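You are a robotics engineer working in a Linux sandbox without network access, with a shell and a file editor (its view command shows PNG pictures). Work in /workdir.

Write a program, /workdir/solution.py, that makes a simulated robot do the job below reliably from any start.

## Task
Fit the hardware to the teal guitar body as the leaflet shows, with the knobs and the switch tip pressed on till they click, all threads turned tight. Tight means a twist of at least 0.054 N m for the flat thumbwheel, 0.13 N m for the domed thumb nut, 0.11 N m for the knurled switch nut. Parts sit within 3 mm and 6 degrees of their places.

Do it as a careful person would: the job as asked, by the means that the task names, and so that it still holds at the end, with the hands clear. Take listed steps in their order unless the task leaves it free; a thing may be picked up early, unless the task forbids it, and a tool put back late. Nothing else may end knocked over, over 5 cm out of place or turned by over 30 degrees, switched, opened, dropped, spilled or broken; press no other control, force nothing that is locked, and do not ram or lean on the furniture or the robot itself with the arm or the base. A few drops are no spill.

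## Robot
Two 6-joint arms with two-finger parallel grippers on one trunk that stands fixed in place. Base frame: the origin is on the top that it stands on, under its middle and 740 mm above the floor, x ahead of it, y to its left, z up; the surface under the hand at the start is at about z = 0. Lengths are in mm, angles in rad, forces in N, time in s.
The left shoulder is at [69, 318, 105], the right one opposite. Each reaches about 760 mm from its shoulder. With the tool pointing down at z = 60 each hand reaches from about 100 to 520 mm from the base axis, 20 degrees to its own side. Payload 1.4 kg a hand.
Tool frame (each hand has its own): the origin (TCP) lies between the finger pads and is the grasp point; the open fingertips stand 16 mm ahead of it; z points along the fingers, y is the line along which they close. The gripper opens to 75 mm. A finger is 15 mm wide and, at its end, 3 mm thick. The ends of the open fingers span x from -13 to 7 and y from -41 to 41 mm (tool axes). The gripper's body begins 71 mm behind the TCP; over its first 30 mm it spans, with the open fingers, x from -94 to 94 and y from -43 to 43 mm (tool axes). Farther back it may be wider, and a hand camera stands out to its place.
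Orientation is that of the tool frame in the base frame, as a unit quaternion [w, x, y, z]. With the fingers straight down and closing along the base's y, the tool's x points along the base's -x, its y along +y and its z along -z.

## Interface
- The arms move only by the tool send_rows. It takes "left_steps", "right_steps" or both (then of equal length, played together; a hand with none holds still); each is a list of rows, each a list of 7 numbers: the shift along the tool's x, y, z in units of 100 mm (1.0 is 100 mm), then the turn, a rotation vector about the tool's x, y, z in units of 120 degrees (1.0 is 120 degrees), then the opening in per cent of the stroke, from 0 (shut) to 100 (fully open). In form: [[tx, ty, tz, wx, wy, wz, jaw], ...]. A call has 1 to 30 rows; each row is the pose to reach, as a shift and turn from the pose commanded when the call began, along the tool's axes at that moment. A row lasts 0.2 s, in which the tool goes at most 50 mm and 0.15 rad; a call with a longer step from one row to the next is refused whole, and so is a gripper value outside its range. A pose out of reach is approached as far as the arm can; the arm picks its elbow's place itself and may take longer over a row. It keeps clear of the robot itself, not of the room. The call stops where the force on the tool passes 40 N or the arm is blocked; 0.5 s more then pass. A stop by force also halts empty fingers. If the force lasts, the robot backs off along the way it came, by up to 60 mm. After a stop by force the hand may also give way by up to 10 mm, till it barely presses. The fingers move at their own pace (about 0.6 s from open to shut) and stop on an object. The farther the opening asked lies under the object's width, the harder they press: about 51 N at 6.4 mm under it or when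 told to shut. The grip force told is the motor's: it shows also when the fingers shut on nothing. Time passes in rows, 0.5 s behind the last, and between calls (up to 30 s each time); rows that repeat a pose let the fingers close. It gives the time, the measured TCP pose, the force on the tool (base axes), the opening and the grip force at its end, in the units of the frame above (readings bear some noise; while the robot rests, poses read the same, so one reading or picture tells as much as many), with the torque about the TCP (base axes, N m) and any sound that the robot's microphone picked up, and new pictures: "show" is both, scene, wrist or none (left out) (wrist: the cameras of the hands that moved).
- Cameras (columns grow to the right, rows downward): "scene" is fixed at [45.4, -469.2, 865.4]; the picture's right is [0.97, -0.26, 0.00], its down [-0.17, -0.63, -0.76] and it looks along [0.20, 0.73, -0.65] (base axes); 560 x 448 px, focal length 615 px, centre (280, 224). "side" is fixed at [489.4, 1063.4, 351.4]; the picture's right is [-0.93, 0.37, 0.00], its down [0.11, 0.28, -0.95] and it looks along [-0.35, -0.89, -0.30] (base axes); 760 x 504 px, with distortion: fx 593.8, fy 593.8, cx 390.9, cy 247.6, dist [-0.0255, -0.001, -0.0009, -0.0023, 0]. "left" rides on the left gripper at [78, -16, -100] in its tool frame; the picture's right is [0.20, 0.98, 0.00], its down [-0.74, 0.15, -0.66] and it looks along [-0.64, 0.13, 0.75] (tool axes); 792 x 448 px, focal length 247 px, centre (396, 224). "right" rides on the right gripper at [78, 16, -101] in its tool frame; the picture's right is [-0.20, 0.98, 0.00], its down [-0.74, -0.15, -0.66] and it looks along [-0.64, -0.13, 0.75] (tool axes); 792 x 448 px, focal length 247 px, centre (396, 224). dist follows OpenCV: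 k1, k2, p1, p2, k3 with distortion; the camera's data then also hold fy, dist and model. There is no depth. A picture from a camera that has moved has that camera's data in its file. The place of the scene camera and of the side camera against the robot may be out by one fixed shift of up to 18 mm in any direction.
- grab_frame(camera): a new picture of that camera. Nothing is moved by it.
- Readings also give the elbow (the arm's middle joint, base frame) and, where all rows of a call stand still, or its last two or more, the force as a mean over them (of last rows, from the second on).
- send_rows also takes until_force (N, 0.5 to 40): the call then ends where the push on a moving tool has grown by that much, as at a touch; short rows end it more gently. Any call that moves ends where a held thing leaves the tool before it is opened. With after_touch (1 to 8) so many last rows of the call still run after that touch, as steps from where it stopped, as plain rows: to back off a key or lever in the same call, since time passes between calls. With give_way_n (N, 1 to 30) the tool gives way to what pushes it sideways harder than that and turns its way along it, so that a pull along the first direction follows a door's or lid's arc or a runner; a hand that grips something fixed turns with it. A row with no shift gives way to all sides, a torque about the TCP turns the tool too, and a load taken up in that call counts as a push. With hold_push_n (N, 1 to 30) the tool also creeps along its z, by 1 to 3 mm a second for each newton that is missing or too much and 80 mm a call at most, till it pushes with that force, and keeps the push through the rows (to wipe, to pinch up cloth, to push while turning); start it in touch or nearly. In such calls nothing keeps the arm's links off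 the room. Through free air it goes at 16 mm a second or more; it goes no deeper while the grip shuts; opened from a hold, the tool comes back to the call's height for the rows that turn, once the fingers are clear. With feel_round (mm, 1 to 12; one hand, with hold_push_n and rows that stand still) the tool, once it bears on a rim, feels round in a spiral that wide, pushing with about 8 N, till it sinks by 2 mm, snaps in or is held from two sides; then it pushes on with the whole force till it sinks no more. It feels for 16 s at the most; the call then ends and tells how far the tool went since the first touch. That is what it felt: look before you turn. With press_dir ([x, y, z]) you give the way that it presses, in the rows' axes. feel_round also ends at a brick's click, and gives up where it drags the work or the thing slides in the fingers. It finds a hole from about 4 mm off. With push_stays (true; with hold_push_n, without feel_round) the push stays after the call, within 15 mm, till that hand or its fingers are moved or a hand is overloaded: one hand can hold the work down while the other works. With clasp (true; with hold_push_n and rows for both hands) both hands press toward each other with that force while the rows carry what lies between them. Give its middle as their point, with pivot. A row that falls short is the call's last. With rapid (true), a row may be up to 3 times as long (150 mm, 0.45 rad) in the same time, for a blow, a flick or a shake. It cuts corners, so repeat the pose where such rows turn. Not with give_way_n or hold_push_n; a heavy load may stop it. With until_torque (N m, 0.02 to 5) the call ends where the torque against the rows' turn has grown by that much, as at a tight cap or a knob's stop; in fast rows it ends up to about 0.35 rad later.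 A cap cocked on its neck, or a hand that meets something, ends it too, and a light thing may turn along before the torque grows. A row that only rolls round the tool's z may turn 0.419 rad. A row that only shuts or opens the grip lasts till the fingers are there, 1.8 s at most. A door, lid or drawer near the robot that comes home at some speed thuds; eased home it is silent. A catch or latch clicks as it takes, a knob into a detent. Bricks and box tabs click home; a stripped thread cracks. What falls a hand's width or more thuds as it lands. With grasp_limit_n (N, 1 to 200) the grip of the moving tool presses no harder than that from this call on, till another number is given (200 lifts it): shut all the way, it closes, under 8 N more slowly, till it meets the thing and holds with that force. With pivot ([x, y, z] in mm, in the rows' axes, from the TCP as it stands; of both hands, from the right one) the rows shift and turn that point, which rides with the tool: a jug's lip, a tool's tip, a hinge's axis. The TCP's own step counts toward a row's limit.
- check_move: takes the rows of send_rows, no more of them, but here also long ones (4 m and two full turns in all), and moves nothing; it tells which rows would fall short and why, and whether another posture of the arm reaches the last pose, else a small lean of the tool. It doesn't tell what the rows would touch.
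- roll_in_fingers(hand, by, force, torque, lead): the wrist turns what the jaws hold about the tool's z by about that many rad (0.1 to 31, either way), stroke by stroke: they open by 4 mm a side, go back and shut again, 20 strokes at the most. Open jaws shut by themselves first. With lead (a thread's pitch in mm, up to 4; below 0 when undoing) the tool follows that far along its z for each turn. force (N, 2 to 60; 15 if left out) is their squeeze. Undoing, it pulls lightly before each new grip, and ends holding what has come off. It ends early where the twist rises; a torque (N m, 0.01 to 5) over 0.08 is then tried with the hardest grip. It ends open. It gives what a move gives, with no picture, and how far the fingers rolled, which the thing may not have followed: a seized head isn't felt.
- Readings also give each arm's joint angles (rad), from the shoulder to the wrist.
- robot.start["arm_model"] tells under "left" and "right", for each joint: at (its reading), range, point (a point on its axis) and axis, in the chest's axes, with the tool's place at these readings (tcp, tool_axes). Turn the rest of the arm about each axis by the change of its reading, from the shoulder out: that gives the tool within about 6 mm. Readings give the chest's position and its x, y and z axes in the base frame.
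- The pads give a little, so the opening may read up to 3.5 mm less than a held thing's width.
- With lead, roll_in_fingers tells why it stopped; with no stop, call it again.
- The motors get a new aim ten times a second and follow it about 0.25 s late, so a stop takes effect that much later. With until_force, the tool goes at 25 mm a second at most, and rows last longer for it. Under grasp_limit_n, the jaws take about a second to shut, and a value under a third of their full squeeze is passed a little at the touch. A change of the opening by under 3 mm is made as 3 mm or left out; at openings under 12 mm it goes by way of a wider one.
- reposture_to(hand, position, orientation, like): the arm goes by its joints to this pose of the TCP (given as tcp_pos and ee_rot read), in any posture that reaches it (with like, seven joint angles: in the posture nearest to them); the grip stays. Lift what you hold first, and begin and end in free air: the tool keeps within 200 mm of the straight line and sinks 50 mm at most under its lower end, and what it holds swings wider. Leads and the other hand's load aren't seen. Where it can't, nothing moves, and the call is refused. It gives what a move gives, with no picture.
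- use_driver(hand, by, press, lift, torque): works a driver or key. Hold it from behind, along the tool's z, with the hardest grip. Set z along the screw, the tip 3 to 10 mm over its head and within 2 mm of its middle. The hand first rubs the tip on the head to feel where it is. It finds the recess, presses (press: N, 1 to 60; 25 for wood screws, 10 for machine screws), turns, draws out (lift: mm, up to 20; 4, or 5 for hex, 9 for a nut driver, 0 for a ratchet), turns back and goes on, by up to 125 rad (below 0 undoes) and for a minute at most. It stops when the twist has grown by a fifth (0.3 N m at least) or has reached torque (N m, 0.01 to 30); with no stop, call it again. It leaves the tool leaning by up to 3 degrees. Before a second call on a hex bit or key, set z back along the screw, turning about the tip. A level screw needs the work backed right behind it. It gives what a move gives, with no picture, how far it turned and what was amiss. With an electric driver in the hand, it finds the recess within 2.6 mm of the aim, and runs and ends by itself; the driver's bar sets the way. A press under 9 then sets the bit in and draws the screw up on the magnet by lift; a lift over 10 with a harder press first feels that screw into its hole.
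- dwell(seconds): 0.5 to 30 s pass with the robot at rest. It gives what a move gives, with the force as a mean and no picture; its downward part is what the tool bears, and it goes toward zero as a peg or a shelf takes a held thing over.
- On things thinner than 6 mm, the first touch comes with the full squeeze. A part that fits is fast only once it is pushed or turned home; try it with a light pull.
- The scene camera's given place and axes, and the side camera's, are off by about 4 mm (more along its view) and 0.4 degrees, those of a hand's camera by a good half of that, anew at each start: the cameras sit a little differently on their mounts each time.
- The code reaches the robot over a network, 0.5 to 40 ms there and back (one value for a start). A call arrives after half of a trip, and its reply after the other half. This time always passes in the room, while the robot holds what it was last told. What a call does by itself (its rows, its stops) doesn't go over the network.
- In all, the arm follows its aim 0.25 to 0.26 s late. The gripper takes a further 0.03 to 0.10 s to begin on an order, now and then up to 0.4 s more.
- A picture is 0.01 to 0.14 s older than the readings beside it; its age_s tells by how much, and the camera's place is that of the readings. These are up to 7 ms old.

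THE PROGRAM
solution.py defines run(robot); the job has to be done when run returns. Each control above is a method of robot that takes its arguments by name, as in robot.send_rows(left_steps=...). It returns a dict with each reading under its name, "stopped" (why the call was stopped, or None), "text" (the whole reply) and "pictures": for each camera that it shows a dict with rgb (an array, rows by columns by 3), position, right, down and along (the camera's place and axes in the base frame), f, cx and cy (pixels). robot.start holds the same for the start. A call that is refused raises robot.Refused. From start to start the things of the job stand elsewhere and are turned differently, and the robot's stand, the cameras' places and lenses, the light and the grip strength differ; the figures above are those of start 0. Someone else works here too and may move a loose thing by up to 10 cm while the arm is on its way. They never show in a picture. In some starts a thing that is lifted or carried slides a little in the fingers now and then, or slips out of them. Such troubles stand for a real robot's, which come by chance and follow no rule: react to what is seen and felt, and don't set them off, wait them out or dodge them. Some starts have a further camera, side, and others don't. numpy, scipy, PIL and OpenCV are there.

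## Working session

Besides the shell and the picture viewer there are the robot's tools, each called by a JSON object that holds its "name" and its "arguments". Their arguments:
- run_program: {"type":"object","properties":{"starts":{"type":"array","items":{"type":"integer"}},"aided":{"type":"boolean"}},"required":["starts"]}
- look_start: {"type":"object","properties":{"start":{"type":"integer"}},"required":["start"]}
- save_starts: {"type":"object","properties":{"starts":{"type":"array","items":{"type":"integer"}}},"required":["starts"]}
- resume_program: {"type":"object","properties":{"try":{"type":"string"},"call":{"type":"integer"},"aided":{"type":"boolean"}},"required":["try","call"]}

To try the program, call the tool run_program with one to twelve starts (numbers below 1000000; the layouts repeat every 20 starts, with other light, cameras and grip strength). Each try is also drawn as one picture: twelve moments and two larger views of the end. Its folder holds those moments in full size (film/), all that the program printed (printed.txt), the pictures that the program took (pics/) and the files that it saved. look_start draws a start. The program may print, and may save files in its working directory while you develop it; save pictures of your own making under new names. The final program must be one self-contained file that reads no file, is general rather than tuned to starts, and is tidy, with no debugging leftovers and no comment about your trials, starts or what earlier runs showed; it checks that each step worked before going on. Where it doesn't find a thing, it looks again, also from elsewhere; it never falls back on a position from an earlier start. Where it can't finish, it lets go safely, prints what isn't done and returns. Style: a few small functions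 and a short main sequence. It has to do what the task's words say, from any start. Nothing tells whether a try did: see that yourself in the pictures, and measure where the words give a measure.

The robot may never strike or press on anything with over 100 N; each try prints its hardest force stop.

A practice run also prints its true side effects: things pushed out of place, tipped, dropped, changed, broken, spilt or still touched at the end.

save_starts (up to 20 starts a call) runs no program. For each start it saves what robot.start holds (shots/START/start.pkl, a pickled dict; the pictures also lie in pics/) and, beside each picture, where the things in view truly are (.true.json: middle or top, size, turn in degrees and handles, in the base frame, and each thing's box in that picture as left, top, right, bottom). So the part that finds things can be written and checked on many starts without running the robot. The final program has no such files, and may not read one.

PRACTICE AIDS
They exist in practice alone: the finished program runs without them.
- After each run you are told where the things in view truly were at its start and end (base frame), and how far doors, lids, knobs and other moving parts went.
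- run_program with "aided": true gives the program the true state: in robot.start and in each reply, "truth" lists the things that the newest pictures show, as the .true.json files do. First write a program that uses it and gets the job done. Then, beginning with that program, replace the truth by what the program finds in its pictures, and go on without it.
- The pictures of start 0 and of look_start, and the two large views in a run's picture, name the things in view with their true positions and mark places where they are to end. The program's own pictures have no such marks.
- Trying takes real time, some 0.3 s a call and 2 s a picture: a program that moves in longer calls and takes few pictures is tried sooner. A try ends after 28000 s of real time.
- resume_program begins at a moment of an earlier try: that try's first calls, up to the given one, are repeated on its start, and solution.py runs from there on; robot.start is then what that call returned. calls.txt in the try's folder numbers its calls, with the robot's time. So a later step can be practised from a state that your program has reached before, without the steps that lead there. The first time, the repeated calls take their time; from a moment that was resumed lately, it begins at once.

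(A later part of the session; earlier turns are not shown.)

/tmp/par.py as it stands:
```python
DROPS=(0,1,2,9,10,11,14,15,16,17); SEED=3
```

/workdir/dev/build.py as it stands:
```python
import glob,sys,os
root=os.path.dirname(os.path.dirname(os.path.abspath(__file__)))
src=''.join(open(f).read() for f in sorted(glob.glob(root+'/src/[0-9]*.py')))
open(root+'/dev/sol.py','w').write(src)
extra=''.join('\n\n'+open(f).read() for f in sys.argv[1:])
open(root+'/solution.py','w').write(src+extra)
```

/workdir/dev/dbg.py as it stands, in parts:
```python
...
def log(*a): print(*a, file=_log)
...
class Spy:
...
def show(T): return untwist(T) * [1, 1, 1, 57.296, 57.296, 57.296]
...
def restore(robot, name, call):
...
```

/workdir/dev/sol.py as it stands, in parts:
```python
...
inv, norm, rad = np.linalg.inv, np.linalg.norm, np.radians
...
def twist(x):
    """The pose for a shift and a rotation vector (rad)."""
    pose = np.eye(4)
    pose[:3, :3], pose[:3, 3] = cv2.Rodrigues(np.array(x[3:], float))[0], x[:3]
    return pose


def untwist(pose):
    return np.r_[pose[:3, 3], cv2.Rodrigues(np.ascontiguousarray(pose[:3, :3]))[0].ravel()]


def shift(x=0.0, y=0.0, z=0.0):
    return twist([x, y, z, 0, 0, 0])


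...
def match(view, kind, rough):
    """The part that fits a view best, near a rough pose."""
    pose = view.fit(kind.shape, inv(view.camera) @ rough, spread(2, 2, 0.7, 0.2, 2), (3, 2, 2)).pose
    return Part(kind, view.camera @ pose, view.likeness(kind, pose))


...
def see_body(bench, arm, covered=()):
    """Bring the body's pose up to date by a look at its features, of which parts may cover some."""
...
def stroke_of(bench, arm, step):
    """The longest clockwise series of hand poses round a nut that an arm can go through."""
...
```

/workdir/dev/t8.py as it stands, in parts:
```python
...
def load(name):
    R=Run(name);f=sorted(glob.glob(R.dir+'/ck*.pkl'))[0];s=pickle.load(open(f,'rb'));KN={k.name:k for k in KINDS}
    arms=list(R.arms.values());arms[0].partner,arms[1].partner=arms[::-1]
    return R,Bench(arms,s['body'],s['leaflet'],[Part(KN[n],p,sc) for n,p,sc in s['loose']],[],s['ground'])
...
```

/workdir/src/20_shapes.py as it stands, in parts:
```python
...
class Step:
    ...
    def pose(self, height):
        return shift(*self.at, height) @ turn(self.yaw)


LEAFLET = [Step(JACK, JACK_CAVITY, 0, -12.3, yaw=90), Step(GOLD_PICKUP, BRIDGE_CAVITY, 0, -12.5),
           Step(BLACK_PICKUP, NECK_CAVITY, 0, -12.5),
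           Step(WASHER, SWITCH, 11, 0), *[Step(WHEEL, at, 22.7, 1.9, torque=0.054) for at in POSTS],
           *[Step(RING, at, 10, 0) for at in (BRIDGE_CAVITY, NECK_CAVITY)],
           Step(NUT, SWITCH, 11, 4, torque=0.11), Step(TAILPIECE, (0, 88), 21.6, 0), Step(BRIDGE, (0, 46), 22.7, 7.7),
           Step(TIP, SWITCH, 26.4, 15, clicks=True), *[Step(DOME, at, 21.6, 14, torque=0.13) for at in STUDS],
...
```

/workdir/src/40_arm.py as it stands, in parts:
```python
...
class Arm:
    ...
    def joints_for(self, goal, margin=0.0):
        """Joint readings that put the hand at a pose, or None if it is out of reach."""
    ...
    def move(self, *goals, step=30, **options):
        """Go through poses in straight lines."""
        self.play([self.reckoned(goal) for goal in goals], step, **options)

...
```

```bash
cd /workdir/dev; sed -n 394,445p /tmp/048_start205.txt | cut -c1-260; echo; sed -n 796,822p /tmp/048_start205.txt | cut -c1-260
```

```text
CHECKPOINT 568 8 switch nut 
 arm right 12.0
 cpu 2.2
 cpu 1.9
v143 spot [380.88 382.5 -0.77 0. 0.01 69.91] score 0.97 moved [ 9.44 -1.49] 0
 #581 t=715.7 rows l n=5 push3 z=15.8 Fz=4.8 gap=33.3 
v144 part [380.74 382.11 -0.79 0. 0. 69.87] like 0.93
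 landed True [ 0.91 -0.19]
 #591 t=728.7 rows l n=6 push5 z=21.2 Fz=3.8 gap=18.3 
 set down [ 151.44 -0.91 4.2 0.2 -0.79 -120.41]
v145 spot [154.28 0.5 3.6 -0.01 0.01 -0.04] score 0.97 moved [2.84 1.41] 0
 #605 t=746.9 rows r n=5 push3 z=19.3 Fz=4.3 gap=33.3 
v146 part [ 153.24 0.58 4.02 -0. 0. -120.41] like 0.96
 landed True [ 2.24 -0.65]
v147 held [-2.25 0. -0.89] [ -2.11 -0.04 -0.92 -19.42 0.05 -178.61] like 0.97 sup 1.00
CHECKPOINT 609 8 switch nut held
 ease 0.2666009164852632 276
v148 body [342.24 25.8 42.29 -0.12 0.32 1.78] edges 371 sup 0.84
 held [-2.11 -0.04 -0.92] [ -2.14 -0.09 -0.91 -19.42 0.05 -178.61] like 0.97 sup 1.00
v149 body [341.31 25.63 42.71 -0.27 0.31 1.77] edges 416 sup 0.82
 held [-2.14 -0.09 -0.91] [ -2.11 -0.08 -0.92 -19.42 0.05 -178.61] like 0.94 sup 0.80
v150 body [340.99 26.22 42.82 -0.18 0.29 1.75] edges 408 sup 0.79
 held [-2.14 -0.09 -0.91] [ -2.01 -0.15 -0.94 -19.42 0.05 -178.61] like 0.92 sup 1.00
 off [-1.24 -0.01 1.17 0.16 0.3 0.13]
 #620 t=761.3 rows r n=4 push4 z=69.5 Fz=3.1 gap=18.5 
v151 body [341.37 25.86 42.46 -0.17 0.26 1.68] edges 416 sup 0.83
 AT [0. 0.] [-0.05 0.04 10.57]
 #622 t=765.1 rows r n=15 push3 z=68.2 Fz=3.9 gap=18.3 
v152 body [343.37 25.49 40.98 -0.5 0.09 1.42] edges 319 sup 0.92
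v153 body [342.74 25.44 41.59 -0.43 0.15 1.55] edges 316 sup 0.92
 pull [-0.41 0.19 9.99] [-0.45 0.32 10.03]
v154 body [341.04 24.83 42.36 -0.35 0.44 1.9 ] edges 226 sup 0.83
 off [-1.28 0.17 -0.15]
 #630 t=776.1 rows r n=14 twist z=63.8 Fz=0.1 gap=18.9 
 turned 222.76599074686408 222.76599074686408 [-0.02, -0.09, 0.09] [ 0.5 0.52 5.6 -7.69 -10.22 -79.45]
v155 body [340.53 24.9 41.97 -0.38 0.53 1.87] edges 225 sup 0.83
 off [-0.17 2.62 -0.46]
 #635 t=785.2 rows r n=14 twist z=64.2 Fz=0.8 gap=18.5 
 turned 222.9951738649164 445.7611646117805 [-0.04, -0.04, 0.0] [ 1.22 0.1 6.58 -7.81 -10.33 -79.52]
v156 body [340.19 24.95 42.58 -0.44 0.58 1.92] edges 227 sup 0.84
 off [ 0.58 2.73 -0.5 ]
TROUBLE the switch nut came off
 arm right 12.0
 cpu 1.7
v157 body [341.6 24.79 42.39 -0.19 0.23 1.73] edges 290 sup 0.79
 sits [[0.64 0.86 0.87 0.87]
 [3.95 9.06 9.47 9.86]]
v158 body [343.72 24.54 42.73 -0.13 0.1 1.45] edges 428 sup 0.82
 sits [[0.64 0.94 0.94 0.93]
 [3.25 8.23 8.72 9.34]]
v159 body [344.02 24.99 42.13 -0.26 0.13 1.46] edges 333 sup 0.90
 sits [[0.93 0.94 0.95 0.94]

CHECKPOINT 1089 16 black knob 
 arm left 0
v257 spot [221.34 474.56 -0.13 0.03 -0. 19.94] score 0.92 moved [-0.05 -4.03] 0
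 #1099 t=1395.7 rows l n=5 push3 z=17.4 Fz=3.5 gap=37.5 
v258 part [220.82 474.05 1.28 0. -0. 19.99] like 0.84
 landed True [0.21 0.28]
v259 held [-0.21 0. -0.02] [ 0.25 0.09 -0.03 -0. 0.14 0. ] like 0.89 sup 0.97
CHECKPOINT 1103 16 black knob held
 ease 0.45558328592768427 24
v260 body [343.34 24.96 42.11 0.31 0.19 1.32] edges 247 sup 0.92
 held [ 0.25 0.09 -0.03] [-0.08 0.08 -0.03 -0. 0.14 0. ] like 0.87 sup 0.97
v261 body [342.64 24.19 41.68 0.31 0.28 1.19] edges 93 sup 0.76
 held [-0.08 0.08 -0.03] [-0.15 0.08 -0.03 -0. 0.14 -0. ] like 0.79 sup 0.95
v262 body [342.78 23.97 42.26 0.14 0.14 1.01] edges 48 sup 0.73
 held [-0.08 0.08 -0.03] [-0.19 0.07 -0.02 -0. 0.14 0. ] like 0.81 sup 0.95
 off [-0.05 -0.15 0.29 -0.11 0. -0.01]
 #1114 t=1411.7 rows l n=4 push4 z=65.0 Fz=1.3 gap=22.4 
v263 body [342.83 23.62 42.74 0.17 0.2 0.82] edges 36 sup 0.64
TROUBLE the body is not seen clearly
 #1122 t=1421.0 rows l n=6 push5 z=16.0 Fz=4.3 gap=22.4 
 set down [331.56 380.07 -1.17 -0.06 -0.33 30.05]
 arm left 0
v264 spot [331.28 378.27 0.01 0.01 -0.03 -0.07] score 0.94 moved [-0.28 -1.8 ] 0
 #1135 t=1432.7 rows l n=5 push3 z=15.6 Fz=3.4 gap=37.4 
v265 part [332.07 378.9 -0.27 0. -0. 30.05] like 0.84
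 landed True [-0.26 -0.32]
v266 held [ 0.26 0. -0.03] [ 0.54 0.04 -0.03 -0. -0.21 -0. ] like 0.90 sup 0.99
```

```bash
cd /workdir/dev; sed -n 820,832p ../runs/048_start211/log.txt | cut -c1-360; grep -n "#635 " -A14 ../runs/048_start205/log.txt | cut -c1-300; python3 - <<'P'
import cv2,numpy as np
ims=[cv2.imread(f'/workdir/runs/048_start211/v{k}.png') for k in (137,138,139)]+[cv2.imread(f'/workdir/runs/048_start205/v{k}.png') for k in (156,262,263)]
cv2.imwrite('/tmp/a.png',np.vstack([np.hstack(ims[k:k+2]) for k in (0,2,4)]))
P
```

```text
  #497 t=621.2 rows l n=12 {'rapid': True, 'until_torque': 0.22600000000000003} z=69.6 Fz=0.1 gap=18.3 left hand out of reach, approached as far as the arm can: row 12 (row 12: joint 4 at its end (1 is at the shoulder); short by 2.0 mm and 0.07 rad)
    turned 185.00807204774281 374.3133275589668 [-0.53, -0.71, 0.09] [  -1.65   -3.46    6.15  -14.39   -6.77 -132.37]
  #498 t=622.3 rows l n=1  z=69.9 Fz=-1.2 gap=30.4 
  #499 t=625.4 rows l n=13 {'rapid': True} z=74.7 Fz=4.2 gap=27.7 
  [view 139]
    body [341.25  63.7   43.64   0.12  -0.01   0.37] edges 38 sup 0.07
    BODY [341.2   43.13  43.95   0.04   0.03  13.34] edges 413 sup 0.79
  cpu 1.0
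  #501 t=627.1 rows l n=1  z=74.3 Fz=3.9 gap=27.7 
  #502 t=627.9 rows l n=1  z=77.8 Fz=-6.0 gap=28.4 
TROUBLE the place of the switch nut is out of reach
    arm right 12.0
  cpu 1.6
974:  #635 t=785.2 rows r n=14 {'rapid': True, 'until_torque': 0.22600000000000003} z=64.2 Fz=0.8 gap=18.5 
975-    turned 222.9951738649164 445.7611646117805 [-0.04, -0.04, 0.0] [  1.22   0.1    6.58  -7.81 -10.33 -79.52]
976-  #636 t=786.2 rows r n=1  z=64.4 Fz=0.6 gap=30.5 
977-  #637 t=789.9 rows r n=15 {'rapid': True} z=63.6 Fz=-1.2 gap=30.5 
978-  [view 156]
979-    body [340.19  24.95  42.58  -0.44   0.58   1.92] edges 227 sup 0.84
980-    off [ 0.58  2.73 -0.5 ]
981-  #639 t=791.0 rows r n=1  z=83.8 Fz=7.8 gap=0.0 
982-  #640 t=791.9 rows r n=1  z=84.7 Fz=6.4 gap=27.9 
983-  #641 t=792.7 rows r n=1  z=85.0 Fz=-2.2 gap=28.0 
984-TROUBLE the switch nut came off
985-    arm right 12.0
986-  cpu 1.7
987-  #642 t=795.1 rows r n=1  z=129.4 Fz=-1.6 gap=28.0 
988-  #643 t=796.0 rows r n=1  z=122.2 Fz=2.5 gap=28.0 
```

View /tmp/a.png

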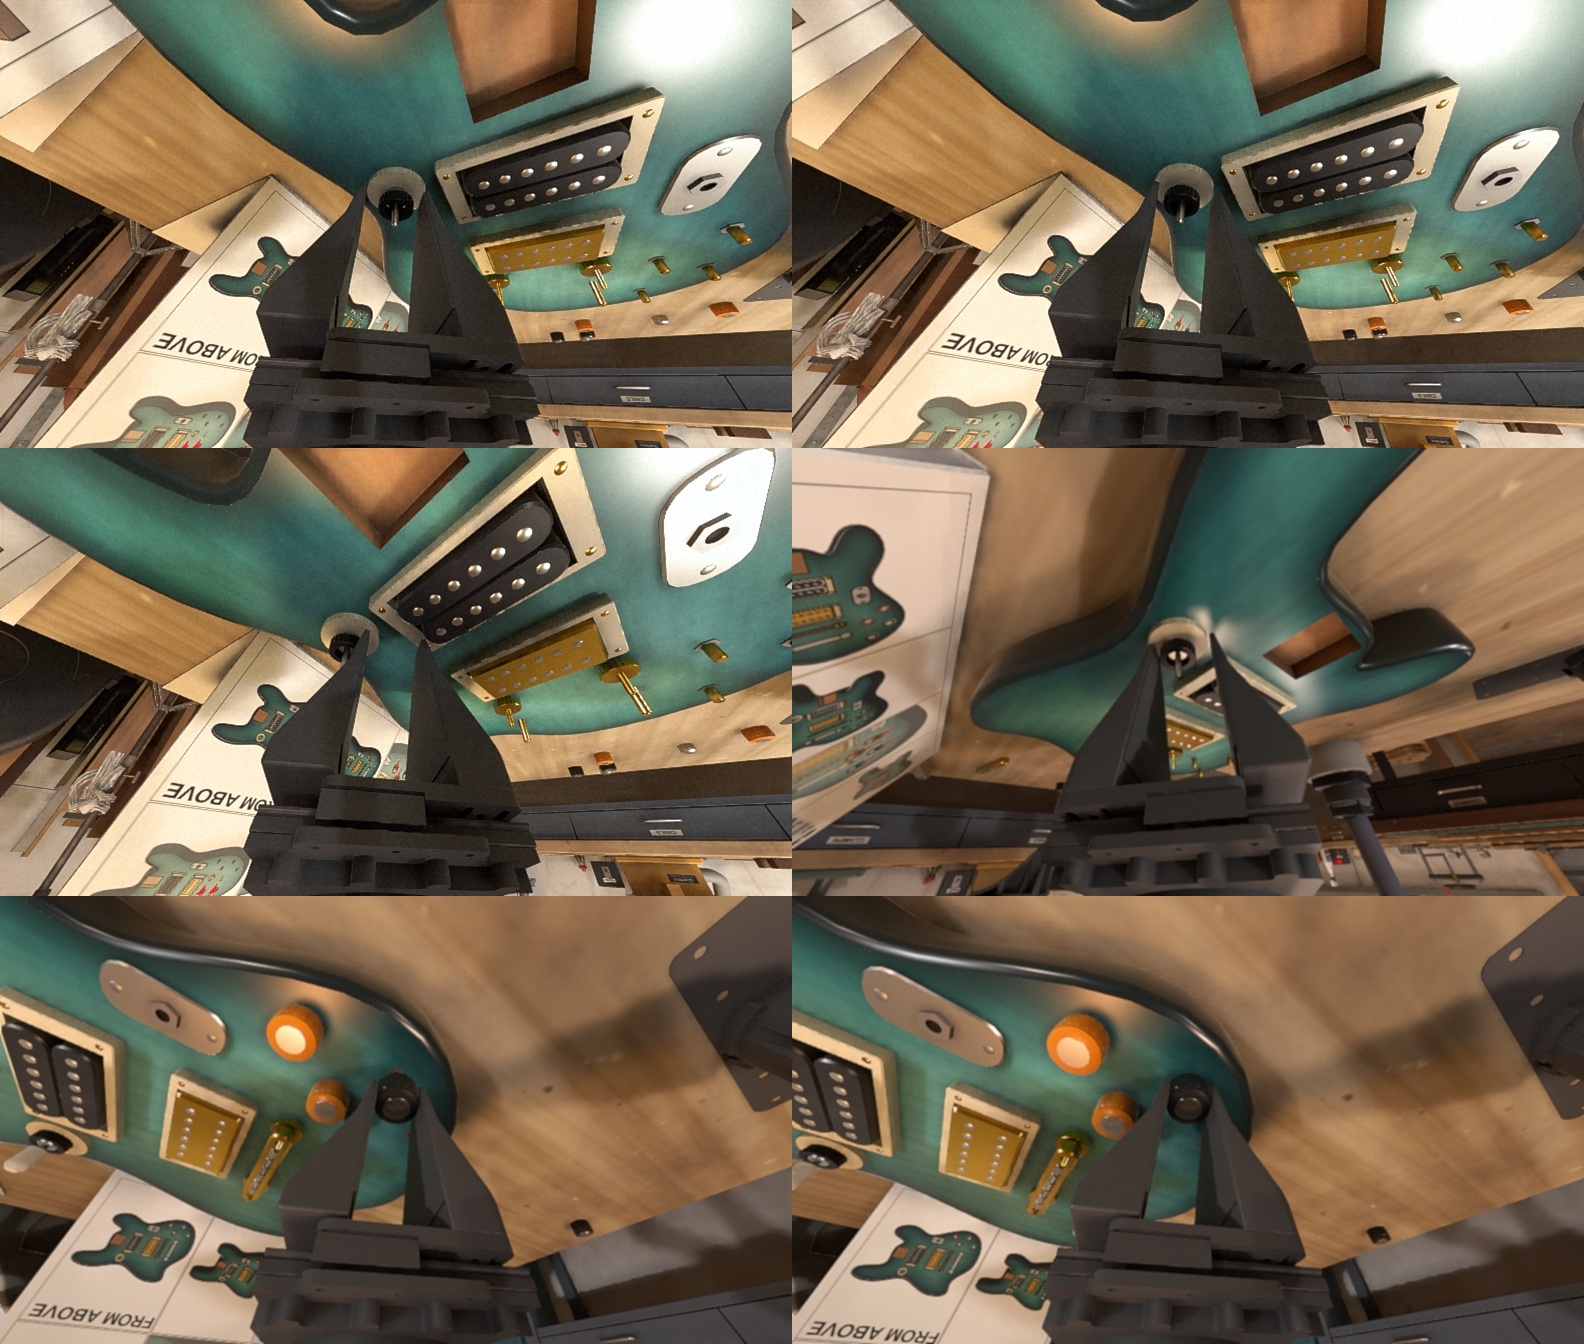

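```bash
cd /workdir/runs; ls 048_start205 | grep -v "^v[0-9]\|^ck" ; sed -n 635,644p 048_start205/calls.txt | cut -c1-700; echo; sed -n 495,503p 048_start211/calls.txt | cut -c1-700; python3 - <<'P'
import pickle,numpy as np
np.set_printoptions(precision=3,suppress=True,linewidth=200)
for d,ks in (('048_start205',(154,155,156,157)),('048_start211',(137,138,139))):
    for k in ks:
        v=pickle.load(open(f'{d}/v{k}.pkl','rb')); print(d,k,v['joints'],v['hand'][:3,3],v['gap'])
s=pickle.load(open('048_start205/start.pkl','rb'));print(s['arm_model']['right']['range'])
P
```

```text
cal.pkl
calls.txt
film
film.png
log.txt
pics
printed.txt
solution.py
start.pkl
635 785.2 s send_rows
636 786.2 s send_rows
637 789.9 s send_rows
638 789.9 s grab_frame
639 791.0 s send_rows
640 791.9 s send_rows
641 792.7 s send_rows
642 795.1 s send_rows
643 796.0 s send_rows
644 796.0 s grab_frame

495 616.2 s send_rows
496 617.1 s send_rows
497 621.2 s send_rows
498 622.3 s send_rows
499 625.4 s send_rows
500 625.4 s grab_frame
501 627.1 s send_rows
502 627.9 s send_rows
503 630.4 s send_rows
048_start205 154 [ 0.553  0.656  1.175  1.424  1.354 -1.981] [416.938 -63.534  48.415] 30.4
048_start205 155 [ 0.557  0.634  1.213  1.401  1.36  -1.976] [414.054 -64.873  47.906] 30.9
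048_start205 156 [ 0.559  0.644  1.194  1.421  1.36  -1.979] [413.125 -64.421  48.645] 30.5
048_start205 157 [ 0.557  0.49   1.206  1.415  1.363 -1.983] [415.962 -64.098 108.308] 28.0
048_start211 137 [0.747 0.901 0.712 1.468 1.756 1.639] [409.833 -28.515  53.395] 30.4
048_start211 138 [0.744 0.901 0.716 1.471 1.765 1.635] [410.6   -25.018  52.342] 30.4
048_start211 139 [0.742 0.885 0.733 1.477 1.768 1.562] [405.902 -18.91   55.428] 27.7
[[-2.58309, 3.01942], [-1.53589, 2.05949], [0.0, 0.0], [0.03491, 3.05433], [-1.53589, 1.53589], [0.03491, 3.10669], [-2.05949, 2.05949]]
```

```bash
cd /workdir/dev; cat res.sh; cat lq.sh; ls ../runs/048_start211/ck*; ls ../runs/048_start211/pics | head -3; grep -c "out of reach, approached" ../runs/048_start2*/log.txt; grep -h "out of reach, approached" ../runs/048_start2*/log.txt | cut -c1-330 | head -40
```

```text
# usage: res.sh RUN CALL UPTO [file]
cd /workdir/dev; echo "RUN, CALL, UPTO = '$1', $2, $3" > /tmp/par.py; python3 build.py dbg.py /tmp/par.py ${4:-e_res.py}
# compact log: only notes, presses, sounds and stops
sed -E 's/ +/ /g; s/^ \[view ([0-9]+)\]/v\1/' /workdir/runs/$1*/log.txt | awk '/^v[0-9]+$/{v=$0; next} /rows [lr] n=[0-9]+ (\{.rapid.: True\} )?z=.*gap=[0-9.]+ $/{next} {print v $0; v=""}' | sed -E "s/\{'hold_push_n': ([0-9]+)\}/push\1/; s/\{'rapid': True, 'until_torque': [0-9.]+\}/twist/; s/the commanded pose.*//; s/\(the readings.*//" | cut -c1-${2:-170}
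../runs/048_start211/ck0065.pkl
../runs/048_start211/ck0083.pkl
../runs/048_start211/ck0118.pkl
../runs/048_start211/ck0135.pkl
../runs/048_start211/ck0151.pkl
../runs/048_start211/ck0168.pkl
../runs/048_start211/ck0184.pkl
../runs/048_start211/ck0198.pkl
../runs/048_start211/ck0233.pkl
../runs/048_start211/ck0248.pkl
../runs/048_start211/ck0308.pkl
../runs/048_start211/ck0322.pkl
../runs/048_start211/ck0390.pkl
../runs/048_start211/ck0404.pkl
../runs/048_start211/ck0420.pkl
../runs/048_start211/ck0434.pkl
../runs/048_start211/ck0451.pkl
../runs/048_start211/ck0465.pkl
../runs/048_start211/ck0570.pkl
../runs/048_start211/ck0611.pkl
../runs/048_start211/ck0627.pkl
../runs/048_start211/ck0641.pkl
../runs/048_start211/ck0658.pkl
../runs/048_start211/ck0675.pkl
../runs/048_start211/ck0694.pkl
../runs/048_start211/ck0709.pkl
../runs/048_start211/ck0787.pkl
../runs/048_start211/ck0801.pkl
../runs/048_start211/ck0877.pkl
../runs/048_start211/ck0891.pkl
../runs/048_start211/ck0911.pkl
../runs/048_start211/ck0987.pkl
../runs/048_start211/ck1017.pkl
../runs/048_start211/ck1031.pkl
../runs/048_start211/ck1052.pkl
../runs/048_start211/ck1066.pkl
000_left.json
000_left.png
000_right.json
../runs/048_start200/log.txt:0
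../runs/048_start201/log.txt:0
../runs/048_start202/log.txt:0
../runs/048_start203/log.txt:0
../runs/048_start204/log.txt:0
../runs/048_start205/log.txt:0
../runs/048_start206/log.txt:0
../runs/048_start207/log.txt:0
../runs/048_start208/log.txt:0
../runs/048_start209/log.txt:0
../runs/048_start210/log.txt:0
../runs/048_start211/log.txt:1
  #497 t=621.2 rows l n=12 {'rapid': True, 'until_torque': 0.22600000000000003} z=69.6 Fz=0.1 gap=18.3 left hand out of reach, approached as far as the arm can: row 12 (row 12: joint 4 at its end (1 is at the shoulder); short by 2.0 mm and 0.07 rad)
```

```bash
cd /workdir/dev; cat > e_ret.py <<'P'
def run(robot):
    robot = Spy(robot)
    bench, k = restore(robot, '048_start211', 465)
    arm, step = bench.arms[0], LEAFLET[8]
    arm.load = None; arm.opening = 30.5
    bench.body = twist([340.75, 64.89, 43.63, *rad([0.28, -0.28, 0.39])])
    print('start', arm.joints, show(inv(bench.body @ step.pose(0)) @ arm.hand))
    stroke = stroke_of(bench, arm, step)
    for p in stroke: print(arm.joints_for(p))
    here = np.argmin([norm(untwist(inv(pose) @ arm.hand)[3:]) for pose in stroke])
    goals = [shift(z=3) @ pose for pose in stroke[here:0:-1]] + [stroke[0]]
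    print(here, len(goals))
    keep = bench.body
    for first in range(0, len(goals), K):
        arm.move(*goals[first:first + K], rapid=True)
        view = see_body(bench, arm, [])
        print(first, arm.joints, arm.gap, show(inv(keep @ step.pose(0)) @ arm.hand), show(bench.body))
P
echo "K=3" > /tmp/par.py; python3 build.py dbg.py /tmp/par.py e_ret.py
```

```text
(no output)
```

{"name": "resume_program", "arguments": {"try": "048_start211", "call": 498}}

```text
start 211: the program ran to its end; ended at 629 s after 10 calls; force stops 0; side effects: none; picture: runs/049_start211/film.png
truly, at the start (base frame, mm): open black pickup middle [213.0, 333.0, 13.0], turned 26.0 degrees; cream pickup ring middle [377.0, 315.0, 4.0], turned -13.0 degrees; covered gold pickup middle [297.0, 314.0, 13.0], turned 6.0 degrees; cream pickup ring middle [466.0, 359.0, 4.0], turned 4.0 degrees; saddle bridge middle [479.0, 500.0, 7.0], turned -24.0 degrees; tailpiece middle [543.0, 452.0, 7.0], turned -6.0 degrees; jack plate middle [392.0, 505.0, 9.0], turned -75.0 degrees; cream switch washer middle [347.0, 434.0, 2.0], turned -85.0 degrees; flat thumbwheel middle [169.0, 519.0, 3.0], turned -117.0 degrees; domed thumb nut middle [272.0, 524.0, 7.0], turned -111.0 degrees; flat thumbwheel middle [231.0, 464.0, 3.0], turned -73.0 degrees; domed thumb nut middle [174.0, 439.0, 7.0], turned -95.0 degrees; black knob middle [272.0, 485.0, 8.0], turned -88.0 degrees; black knob middle [320.0, 504.0, 8.0], turned -113.0 degrees; orange knob middle [114.0, 403.0, 8.0], turned -106.0 degrees; orange knob middle [280.0, 434.0, 8.0], turned -102.0 degrees
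truly, at the end (base frame, mm): open black pickup middle [348.0, -15.0, 42.0], turned 90.0 degrees; cream pickup ring middle [349.0, 60.0, 47.0], turned -90.0 degrees; covered gold pickup middle [349.0, 61.0, 42.0], turned 90.0 degrees; cream pickup ring middle [347.0, -16.0, 47.0], turned -90.0 degrees; saddle bridge middle [479.0, 500.0, 7.0], turned -24.0 degrees; tailpiece middle [543.0, 452.0, 7.0], turned -6.0 degrees; jack plate middle [271.0, 29.0, 40.0], turned 89.0 degrees; cream switch washer middle [421.0, -28.0, 45.0], turned -41.0 degrees; flat thumbwheel middle [386.0, 108.0, 48.0], turned -102.0 degrees; domed thumb nut middle [272.0, 524.0, 7.0], turned -111.0 degrees; flat thumbwheel middle [312.0, 107.0, 48.0], turned -35.0 degrees; domed thumb nut middle [174.0, 439.0, 7.0], turned -95.0 degrees; black knob middle [272.0, 485.0, 8.0], turned -88.0 degrees; black knob middle [320.0, 504.0, 8.0], turned -113.0 degrees; orange knob middle [114.0, 403.0, 8.0], turned -106.0 degrees; orange knob middle [280.0, 434.0, 8.0], turned -102.0 degrees
start [ 0.77  0.92  0.68  1.46  1.34 -1.6 ] [   0.23   -4.76    6.66  -14.14   -7.24 -134.12]
[0.74 0.92 0.68 1.49 1.76 1.65]
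[0.74 0.9  0.73 1.41 1.76 1.36]
[0.74 0.88 0.77 1.33 1.74 1.08]
[0.74 0.86 0.8  1.27 1.7  0.8 ]
[0.74 0.85 0.82 1.22 1.66 0.52]
[0.74 0.85 0.83 1.2  1.6  0.25]
[ 0.75  0.84  0.83  1.19  1.55 -0.02]
[ 0.75  0.85  0.83  1.2   1.49 -0.29]
[ 0.75  0.86  0.81  1.23  1.44 -0.56]
[ 0.76  0.87  0.78  1.29  1.39 -0.84]
[ 0.76  0.89  0.75  1.35  1.36 -1.12]
[ 0.76  0.91  0.7   1.43  1.34 -1.4 ]
[ 0.76  0.94  0.65  1.51  1.34 -1.69]
12 13
0 [ 0.75  0.9   0.72  1.39  1.35 -1.14] 30.4 [  -3.76    3.11    6.82  -12.81   -6.92 -107.32] [341.02  64.11  44.05   0.06   0.31   0.47]
3 [ 0.75  0.85  0.81  1.27  1.51 -0.28] 30.4 [ -9.34  11.32   7.67  -4.81  -7.6  -58.33] [341.48  62.47  43.84  -0.14  -0.11   0.4 ]
6 [0.74 0.85 0.8  1.24 1.65 0.52] 30.4 [  0.27  -0.15  12.53  -1.78 -11.82 -10.67] [342.38  63.61  44.43  -0.3    0.05   0.43]
9 [0.74 0.9  0.72 1.42 1.76 1.36] 30.4 [ -0.46  -1.27   8.61   3.69 -11.57  36.63] [341.5   61.41  43.25   0.01  -0.49   0.25]
12 [0.73 0.92 0.69 1.47 1.76 1.65] 30.4 [  3.97  -1.52   7.27   4.39 -10.92  53.21] [341.56  63.37  43.57   0.06  -0.1    0.58]
```

```bash
cd /workdir/dev; cat > offs.py <<'P'
import glob,re,sys,numpy as np
rows=[]
for f in sorted(sum([glob.glob(f'/workdir/runs/{p}*/log.txt') for p in sys.argv[1:]],[])):
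    L=open(f).read().split('\n');cur=None;offs=[];body=None
    for l in L:
        if l.startswith('CHECKPOINT'): step=int(l.split()[2])
        elif l.startswith('    arm '): side=l.split()[1]
        elif l.startswith('    body') : body=[float(t) for t in re.findall(r'-?\d+\.?\d*',l)][:6];offs=[]
        elif l.startswith('    off') :
            x=[float(t) for t in re.findall(r'-?\d+\.?\d*',l)]
            if len(x)==3: offs.append(x)
        elif l.startswith('    turned') and offs:
            at={4:(-37,46),5:(37,46),8:(72,-90),12:(-41,88),13:(41,88)}[step]
            r=np.hypot(body[0]+at[0]-60,body[1]+at[1]-(300 if side=='left' else -300))
            x=[float(t) for t in re.findall(r'-?\d+\.?\d*',l)]
            rows.append((r,np.hypot(*offs[0][:2]),offs[0][2],len(offs),np.hypot(*offs[-1][:2]),x[0],np.hypot(x[5],x[6]),step,f.split('/')[3],side))
R=np.array([r[:8] for r in rows])
print(len(R))
for lo in range(280,500,20):
    m=(R[:,0]>=lo)&(R[:,0]<lo+20)
    if m.any(): print(lo,m.sum(),'first off mean %.1f p95 %.1f max %.1f'%(R[m,1].mean(),np.percentile(R[m,1],95),R[m,1].max()),'z sd %.1f'%R[m,2].std(),'looks %.2f'%R[m,3].mean(),'last off %.1f max %.1f'%(R[m,4].mean(),R[m,4].max()),'stroke %.0f'%np.median(R[m,5]),'end off %.1f max %.1f'%(R[m,6].mean(),R[m,6].max()))
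for r in sorted(rows,key=lambda r:-r[1])[:12]: print(np.round(r[:8],1),r[8:])
print(sorted({(r[8],r[9],int(r[0]//5*5),int(r[7])) for r in rows if r[0]>460}))
P
python3 offs.py 048 047 037 038 036 035 034
```

```text
1389
280 127 first off mean 1.6 p95 3.4 max 3.9 z sd 2.0 looks 1.41 last off 1.2 max 2.8 stroke 222 end off 1.2 max 3.1
300 93 first off mean 1.5 p95 3.2 max 4.4 z sd 1.8 looks 1.54 last off 1.2 max 3.0 stroke 222 end off 1.3 max 3.2
320 57 first off mean 1.4 p95 2.7 max 3.8 z sd 1.5 looks 1.54 last off 1.2 max 3.1 stroke 222 end off 1.4 max 3.2
340 247 first off mean 1.8 p95 3.5 max 4.6 z sd 2.0 looks 1.44 last off 1.4 max 3.6 stroke 223 end off 1.5 max 4.9
360 251 first off mean 1.6 p95 3.5 max 5.6 z sd 1.7 looks 1.54 last off 1.2 max 4.1 stroke 223 end off 1.3 max 3.9
380 106 first off mean 1.9 p95 3.6 max 7.3 z sd 1.8 looks 1.70 last off 1.3 max 3.7 stroke 223 end off 1.4 max 5.3
400 187 first off mean 1.7 p95 3.2 max 4.4 z sd 1.5 looks 1.56 last off 1.3 max 3.2 stroke 223 end off 1.4 max 4.1
420 88 first off mean 1.8 p95 3.5 max 5.7 z sd 1.4 looks 1.57 last off 1.3 max 3.5 stroke 223 end off 1.3 max 3.1
440 116 first off mean 1.7 p95 3.0 max 4.8 z sd 1.3 looks 1.48 last off 1.4 max 3.1 stroke 223 end off 1.2 max 3.6
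460 51 first off mean 2.6 p95 5.1 max 6.1 z sd 1.9 looks 1.94 last off 1.5 max 4.7 stroke 190 end off 1.6 max 6.5
480 22 first off mean 1.5 p95 2.3 max 5.2 z sd 0.9 looks 1.36 last off 1.1 max 2.3 stroke 158 end off 0.8 max 2.9
[387.1   7.3  -1.9   3.    3.7 222.7   5.3   5. ] ('048_start209', 'right')
[474.9   6.1   0.8   2.    1.  189.3   0.9   8. ] ('037_start111', 'left')
[4.749e+02 5.700e+00 3.000e-01 3.000e+00 3.300e+00 1.794e+02 2.400e+00
 8.000e+00] ('037_start111', 'left')
[426.3   5.7   1.6   2.    1.3 223.3   2.5   5. ] ('036_start81', 'left')
[372.3   5.6   4.8   2.    2.  222.9   2.4   5. ] ('037_start100', 'left')
[426.3   5.4  -1.3   3.    1.2 222.8   2.    5. ] ('036_start81', 'left')
[375.6   5.4  -1.6   3.    1.9 224.    2.2   5. ] ('038_start112', 'right')
[3.865e+02 5.400e+00 1.000e-01 2.000e+00 1.800e+00 2.227e+02 2.900e+00
 5.000e+00] ('048_start209', 'right')
[371.9   5.3  -3.8   3.    3.6  61.2   2.7   5. ] ('048_start200', 'left')
[479.5   5.2   0.5   2.    1.5 157.8   0.9   8. ] ('037_start108', 'left')
[4.805e+02 5.200e+00 2.000e-01 2.000e+00 3.000e-01 1.577e+02 8.000e-01
 8.000e+00] ('048_start208', 'left')
[370.5   5.1  -0.4   2.    1.3  70.2   2.2   8. ] ('048_start207', 'right')
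[('037_start108', 'left', 475, 8), ('037_start108', 'left', 480, 8), ('037_start109', 'left', 460, 4), ('037_start111', 'left', 470, 8), ('037_start111', 'left', 475, 8), ('038_start117', 'left', 460, 4), ('038_start118', 'left', 460, 4), ('038_start118', 'left', 465, 4), ('048_start207', 'left', 460, 4), ('048_start208', 'left', 475, 8), ('048_start208', 'left', 480, 8), ('048_start209', 'left', 460, 4), ('048_start211', 'left', 475, 8)]
```

```bash
cd /workdir/dev; cat > edg.py <<'P'
import glob,re,sys,numpy as np,collections
D=collections.defaultdict(list)
for f in sorted(sum([glob.glob(f'/workdir/runs/{p}*/log.txt') for p in sys.argv[1:]],[])):
    step=-1;per=collections.defaultdict(list);ats=collections.Counter()
    for l in open(f):
        if l.startswith('CHECKPOINT'): step=int(l.split()[2])
        elif l.startswith('    arm '): side=l.split()[1][0]
        elif l.startswith('    AT'): ats[step]+=1
        elif l.startswith('    body') and step>=0:
            m=re.search(r'edges (\d+) sup ([\d.]+)',l);per[step].append((int(m[1]),float(m[2]),side,float(re.findall(r'-?\d+\.?\d*',l)[1])))
    for s,v in per.items(): D[s].append((min(v),f.split('/')[3][-3:],ats[s]))
for s in sorted(D):
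    v=sorted(D[s]);print(s,'tries %.2f max %d'%(np.mean([x[2] for x in v]),max(x[2] for x in v)),'median',v[len(v)//2][0][0],' '.join(f'{e}/{su}{sd}(y{y:.0f},{n},{a})' for (e,su,sd,y),n,a in v[:6]))
P
python3 edg.py 048 047 037 038 036
```

```text
0 tries 2.91 max 13 median 502 447/0.72l(y66,108,4) 451/0.72l(y24,205,6) 454/0.73l(y59,116,2) 455/0.73l(y56,110,4) 469/0.76l(y27,105,2) 473/0.75l(y24,105,2)
1 tries 1.09 max 3 median 697 531/0.9r(y-135,109,1) 538/0.85r(y-132,117,1) 540/0.9r(y-135,112,1) 540/0.9r(y-134,209,1) 541/0.9r(y-134,207,1) 542/0.9r(y-135,112,1)
2 tries 1.03 max 2 median 456 424/0.75r(y-137,202,1) 424/0.76r(y-134,112,1) 431/0.78r(y-41,t84,1) 434/0.75r(y52,203,1) 434/0.77r(y-39,104,1) 435/0.75r(y26,205,1)
3 tries 1.19 max 3 median 228 122/0.84r(y-132,117,1) 149/0.81r(y-25,t81,1) 151/0.85r(y-138,t82,1) 154/0.83r(y-25,201,1) 157/0.84r(y-140,118,1) 162/0.87r(y-134,112,1)
4 tries 1.28 max 3 median 319 265/0.82r(y-144,206,2) 304/0.67l(y-135,207,2) 304/0.75l(y68,108,1) 304/0.76l(y68,111,2) 304/0.78l(y-134,209,1) 305/0.73l(y-25,201,1)
5 tries 1.45 max 4 median 282 177/0.79r(y-131,117,3) 182/0.82r(y-134,207,1) 185/0.85r(y-132,209,1) 186/0.75r(y-135,t82,1) 189/0.85r(y-142,206,1) 192/0.83r(y-134,202,1)
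6 tries 1.03 max 2 median 433 317/0.81r(y-132,117,1) 319/0.81r(y-133,207,1) 321/0.83r(y-38,104,1) 327/0.82r(y-136,t82,1) 327/0.83r(y-136,202,1) 331/0.85r(y-39,204,1)
7 tries 1.00 max 1 median 321 288/0.72r(y-132,117,1) 290/0.72r(y-136,112,1) 290/0.72r(y-25,201,1) 291/0.7r(y-140,118,1) 298/0.73r(y-134,112,1) 302/0.73r(y-134,207,1)
8 tries 1.00 max 1 median 185 38/0.07l(y64,211,1) 136/0.95l(y162,115,1) 143/0.85r(y-135,109,1) 144/0.87r(y-140,118,1) 144/0.88r(y-134,209,1) 145/0.86r(y-142,206,1)
9 tries 1.00 max 1 median 217 170/0.79l(y-41,104,1) 172/0.68l(y164,115,1) 189/0.7l(y43,211,1) 191/0.7l(y63,111,1) 194/0.7l(y51,133,1) 196/0.67l(y24,205,1)
10 tries 1.13 max 3 median 373 259/0.79r(y-138,118,1) 264/0.76r(y-132,207,1) 266/0.83r(y-135,202,3) 269/0.78r(y-131,117,1) 269/0.79r(y-133,112,1) 269/0.83r(y-134,109,1)
11 tries 1.17 max 3 median 230 182/0.9r(y-134,209,3) 194/0.8r(y41,211,1) 198/0.88r(y-25,t81,1) 201/0.67r(y62,200,1) 204/0.88r(y-134,112,1) 205/0.86r(y-26,201,1)
12 tries 1.03 max 2 median 213 185/0.74r(y-131,202,1) 188/0.75r(y-138,118,1) 189/0.74r(y-132,207,1) 192/0.76r(y-144,206,1) 192/0.78r(y-134,109,1) 193/0.61l(y164,115,1)
13 tries 1.10 max 2 median 127 118/0.81l(y51,133,1) 119/0.82l(y62,111,1) 120/0.82l(y62,200,2) 121/0.83l(y66,108,1) 122/0.82l(y56,210,1) 122/0.82l(y58,110,1)
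14 tries 1.03 max 2 median 217 85/0.9l(y62,200,1) 87/0.93l(y-134,207,1) 88/0.93l(y62,100,1) 90/0.88l(y58,116,1) 91/0.92l(y55,210,1) 106/0.89l(y66,108,1)
15 tries 1.13 max 2 median 155 111/0.81l(y-39,204,1) 114/0.85l(y40,211,2) 115/0.83l(y-141,118,1) 115/0.83l(y-134,117,1) 115/0.85l(y-134,209,1) 118/0.82l(y62,111,1)
16 tries 1.20 max 3 median 134 36/0.64l(y24,205,1) 67/0.67l(y57,110,1) 81/0.83l(y-133,207,1) 83/0.87l(y64,100,1) 84/0.87l(y-141,118,1) 87/0.64l(y52,203,1)
17 tries 1.50 max 4 median 107 49/0.68l(y67,208,2) 56/0.85l(y51,203,1) 58/0.71l(y62,200,1) 60/0.75l(y161,t99,4) 69/0.93l(y51,133,1) 75/0.89l(y60,116,1)
```

```bash
cd /workdir/dev; sed -n 81,135p /tmp/048_start202.txt | cut -c1-200; python3 - <<'P'
import cv2,numpy as np,re
L=open('/tmp/048_start202.txt').read().split('\n')[81:135]
print([l.split()[0] for l in L if re.match(r'v\d+',l)])
P
```

```text
CHECKPOINT 133 1 gold pickup 
 arm right 0
v44 spot [162.24 142.68 2.74 0.02 -0.02 124.27] score 0.64 moved [-0.52 9.68] -0.5087216423360132
 #143 t=219.3 rows r n=5 push3 z=27.7 Fz=4.2 gap=51.8 
 #144 t=220.8 rows r n=5 push3 z=27.7 Fz=3.9 gap=52.0 
v45 part [161.27 143.19 1.98 -0. -0. -56.81] like 0.44
 landed False [-0.68 -0.88]
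 #150 t=226.4 rows r n=5 push3 z=27.6 Fz=2.2 gap=51.8 
 #151 t=228.0 rows r n=5 push3 z=27.6 Fz=4.6 gap=51.8 
v46 part [161.53 143.53 1.98 0. -0. -57.01] like 0.48
 landed False [0.6 0.2]
 #157 t=233.8 rows r n=5 push3 z=27.8 Fz=3.8 gap=51.8 
 #158 t=235.3 rows r n=5 push3 z=27.3 Fz=4.3 gap=51.8 
v47 part [162.45 142.27 1.98 -0. -0. -56.84] like 0.49
 landed False [ 2.85 -0.62]
 #164 t=241.2 rows r n=5 push3 z=27.1 Fz=3.1 gap=51.8 
 #165 t=242.8 rows r n=5 push3 z=27.0 Fz=4.4 gap=51.8 
v48 part [162.93 141.46 1.98 0. -0. -56.86] like 0.49
 landed False [ 2.59 -1.14]
v53 dropped [(0, 166.0, 142.0, 4.0, 0.51), (90, 170.0, 140.0, 1.0, 0.66), (0, 165.0, 145.0, 3.0, 0.51), (90, 169.0, 140.0, 1.0, 0.64), (90, 168.0, 143.0, 1.0, 0.62), (90,
TROUBLE the fingers do not get round the gold pickup
 arm right 0
 cpu 5.1
v54 spot [163.29 140.6 2.85 -0.08 0.06 124.55] score 0.61 moved [-2.72 -0.93] 0.10930887842826564
 #189 t=275.9 rows r n=5 push3 z=27.4 Fz=3.2 gap=51.8 
 #190 t=277.4 rows r n=5 push3 z=27.2 Fz=3.6 gap=51.8 
v55 part [160.54 142.43 1.98 -0. 0. 124.56] like 0.44
 landed False [-3.92 -0.12]
 #196 t=283.0 rows r n=5 push3 z=27.3 Fz=3.3 gap=51.8 
 #197 t=284.6 rows r n=5 push3 z=27.3 Fz=4.9 gap=51.8 
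v56 part [160.41 141.98 1.98 -0. 0. 124.83] like 0.45
 landed False [-0.48 0.86]
 #203 t=290.2 rows r n=5 push3 z=27.1 Fz=2.1 gap=51.8 
 #204 t=291.7 rows r n=5 push3 z=27.1 Fz=5.7 gap=51.8 
v57 part [162.46 141.51 1.98 -0. -0. 124.23] like 0.46
 landed False [1.4 0.17]
 #210 t=297.4 rows r n=5 push3 z=27.4 Fz=5.0 gap=51.8 
 #211 t=299.0 rows r n=5 push3 z=27.4 Fz=3.6 gap=51.8 
v58 part [163.17 141.99 1.98 -0. -0. 124.12] like 0.42
 landed False [-1.83 2.02]
v63 dropped [(0, 165.0, 144.0, 3.0, 0.57), (0, 166.0, 143.0, 4.0, 0.56), (0, 164.0, 146.0, 3.0, 0.53), (90, 170.0, 141.0, 1.0, 0.64), (90, 170.0, 141.0, 1.0, 0.63), (90, 
TROUBLE the fingers do not get round the gold pickup
 arm right 0
 cpu 5.1
v64 spot [163.87 132.19 0.15 0.23 -0.13 124.2 ] score 0.95 moved [ -1.15 -11.75] -0.18982338172811808
 #238 t=338.4 rows l n=5 push3 z=16.4 Fz=5.3 gap=52.2 
v65 part [162.97 131.13 0.78 0. -0. 124.55] like 0.93
 landed True [-0.26 0.28]
 #247 t=348.4 rows l n=6 push5 z=19.4 Fz=4.9 gap=37.6 
 set down [ 130. -100.79 3.59 -0.61 0.26 89.79]
v66 spot [131.78 -94.3 3.98 0.21 -0.28 90.01] score 0.92 moved [1.78 6.48] 0.2208719330374862
 #260 t=366.4 rows r n=5 push3 z=20.6 Fz=3.2 gap=52.0 
v67 part [130.82 -93.74 4.21 0. -0. 90.24] like 0.88
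 landed True [-0.62 -0.76]
 #265 t=371.5 rows r n=3 push3 z=34.9 Fz=3.2 gap=37.4 
['v44', 'v45', 'v46', 'v47', 'v48', 'v53', 'v54', 'v55', 'v56', 'v57', 'v58', 'v63', 'v64', 'v65', 'v66', 'v67']
```

```bash
cd /workdir/dev; python3 - <<'P'
import cv2,numpy as np
ims=[cv2.imread(f'/workdir/runs/048_start202/v{k:03d}.png') for k in (44,45,49,50,54,64)]
cv2.imwrite('/tmp/a.png',np.vstack([np.hstack(ims[k:k+2]) for k in (0,2,4)]))
P
sed -n 1,41p /tmp/048_start202.txt | cut -c1-130 | tail -24
```

```text
v28 cpu 1.7
v29 cpu 3.0
v30thumbwheel [247.05 295.34 -0.31 0. 0. 151.03] 0.9696115625178758
orange knob [227.65 239.31 -0.21 0. 0. 42.08] 0.9737428873450167
black knob [293.21 304.92 -0.56 0. 0. 70.55] 0.968836855010287
washer [240.86 93.89 -0.14 0. 0. -83.87] 0.9742625381581493
switch nut [439.28 205.62 0.02 0. 0. -77.81] 0.972593558712024
ring [351.09 103.14 -1.3 0. 0. 97.35] 0.970101583764834
black knob [371.2 224.84 -0.2 0. 0. -93.15] 0.947106361401645
tailpiece [481.8 289.62 0.22 0. 0. 108.24] 0.9564213199495689
orange knob [117.87 221.06 0.2 0. 0. -29.03] 0.9408177132961237
thumbwheel [120.87 269.17 -0.18 0. 0. -28.9 ] 0.9421357271196813
gold pickup [162.76 133. -0.38 0. 0. -55.22] 0.9224006110256643
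jack plate [365.93 325.86 0.49 0. 0. 84.43] 0.9332876557286539
domed nut [165.4 300.37 0.05 0. 0. -77.83] 0.9017540156096152
ring [460.17 125.63 -0.62 0. 0. 90.13] 0.9285710113193534
bridge [420.77 312.03 -0.06 0. 0. 79.45] 0.9606091436309646
black pickup [ 98.5 16.55 -0.19 0. 0. -83.44] 0.8611245812154312
domed nut [261.48 151.6 0.05 0. 0. -84.1 ] 0.8322275401093521
switch tip [147.91 71.56 -0.14 0. 0. -93.27] 0.7639571819977716
switch nut [310.25 315.59 -0.2 0. 0. -28.85] 0.7012783791612589
tailpiece [376.47 594.36 0.64 0. 0. 179.32] 0.6513998454842649
tailpiece [158.26 545.77 0.04 0. 0. 178.06] 0.637181530023966
CHECKPOINT 66 0 jack plate 
```

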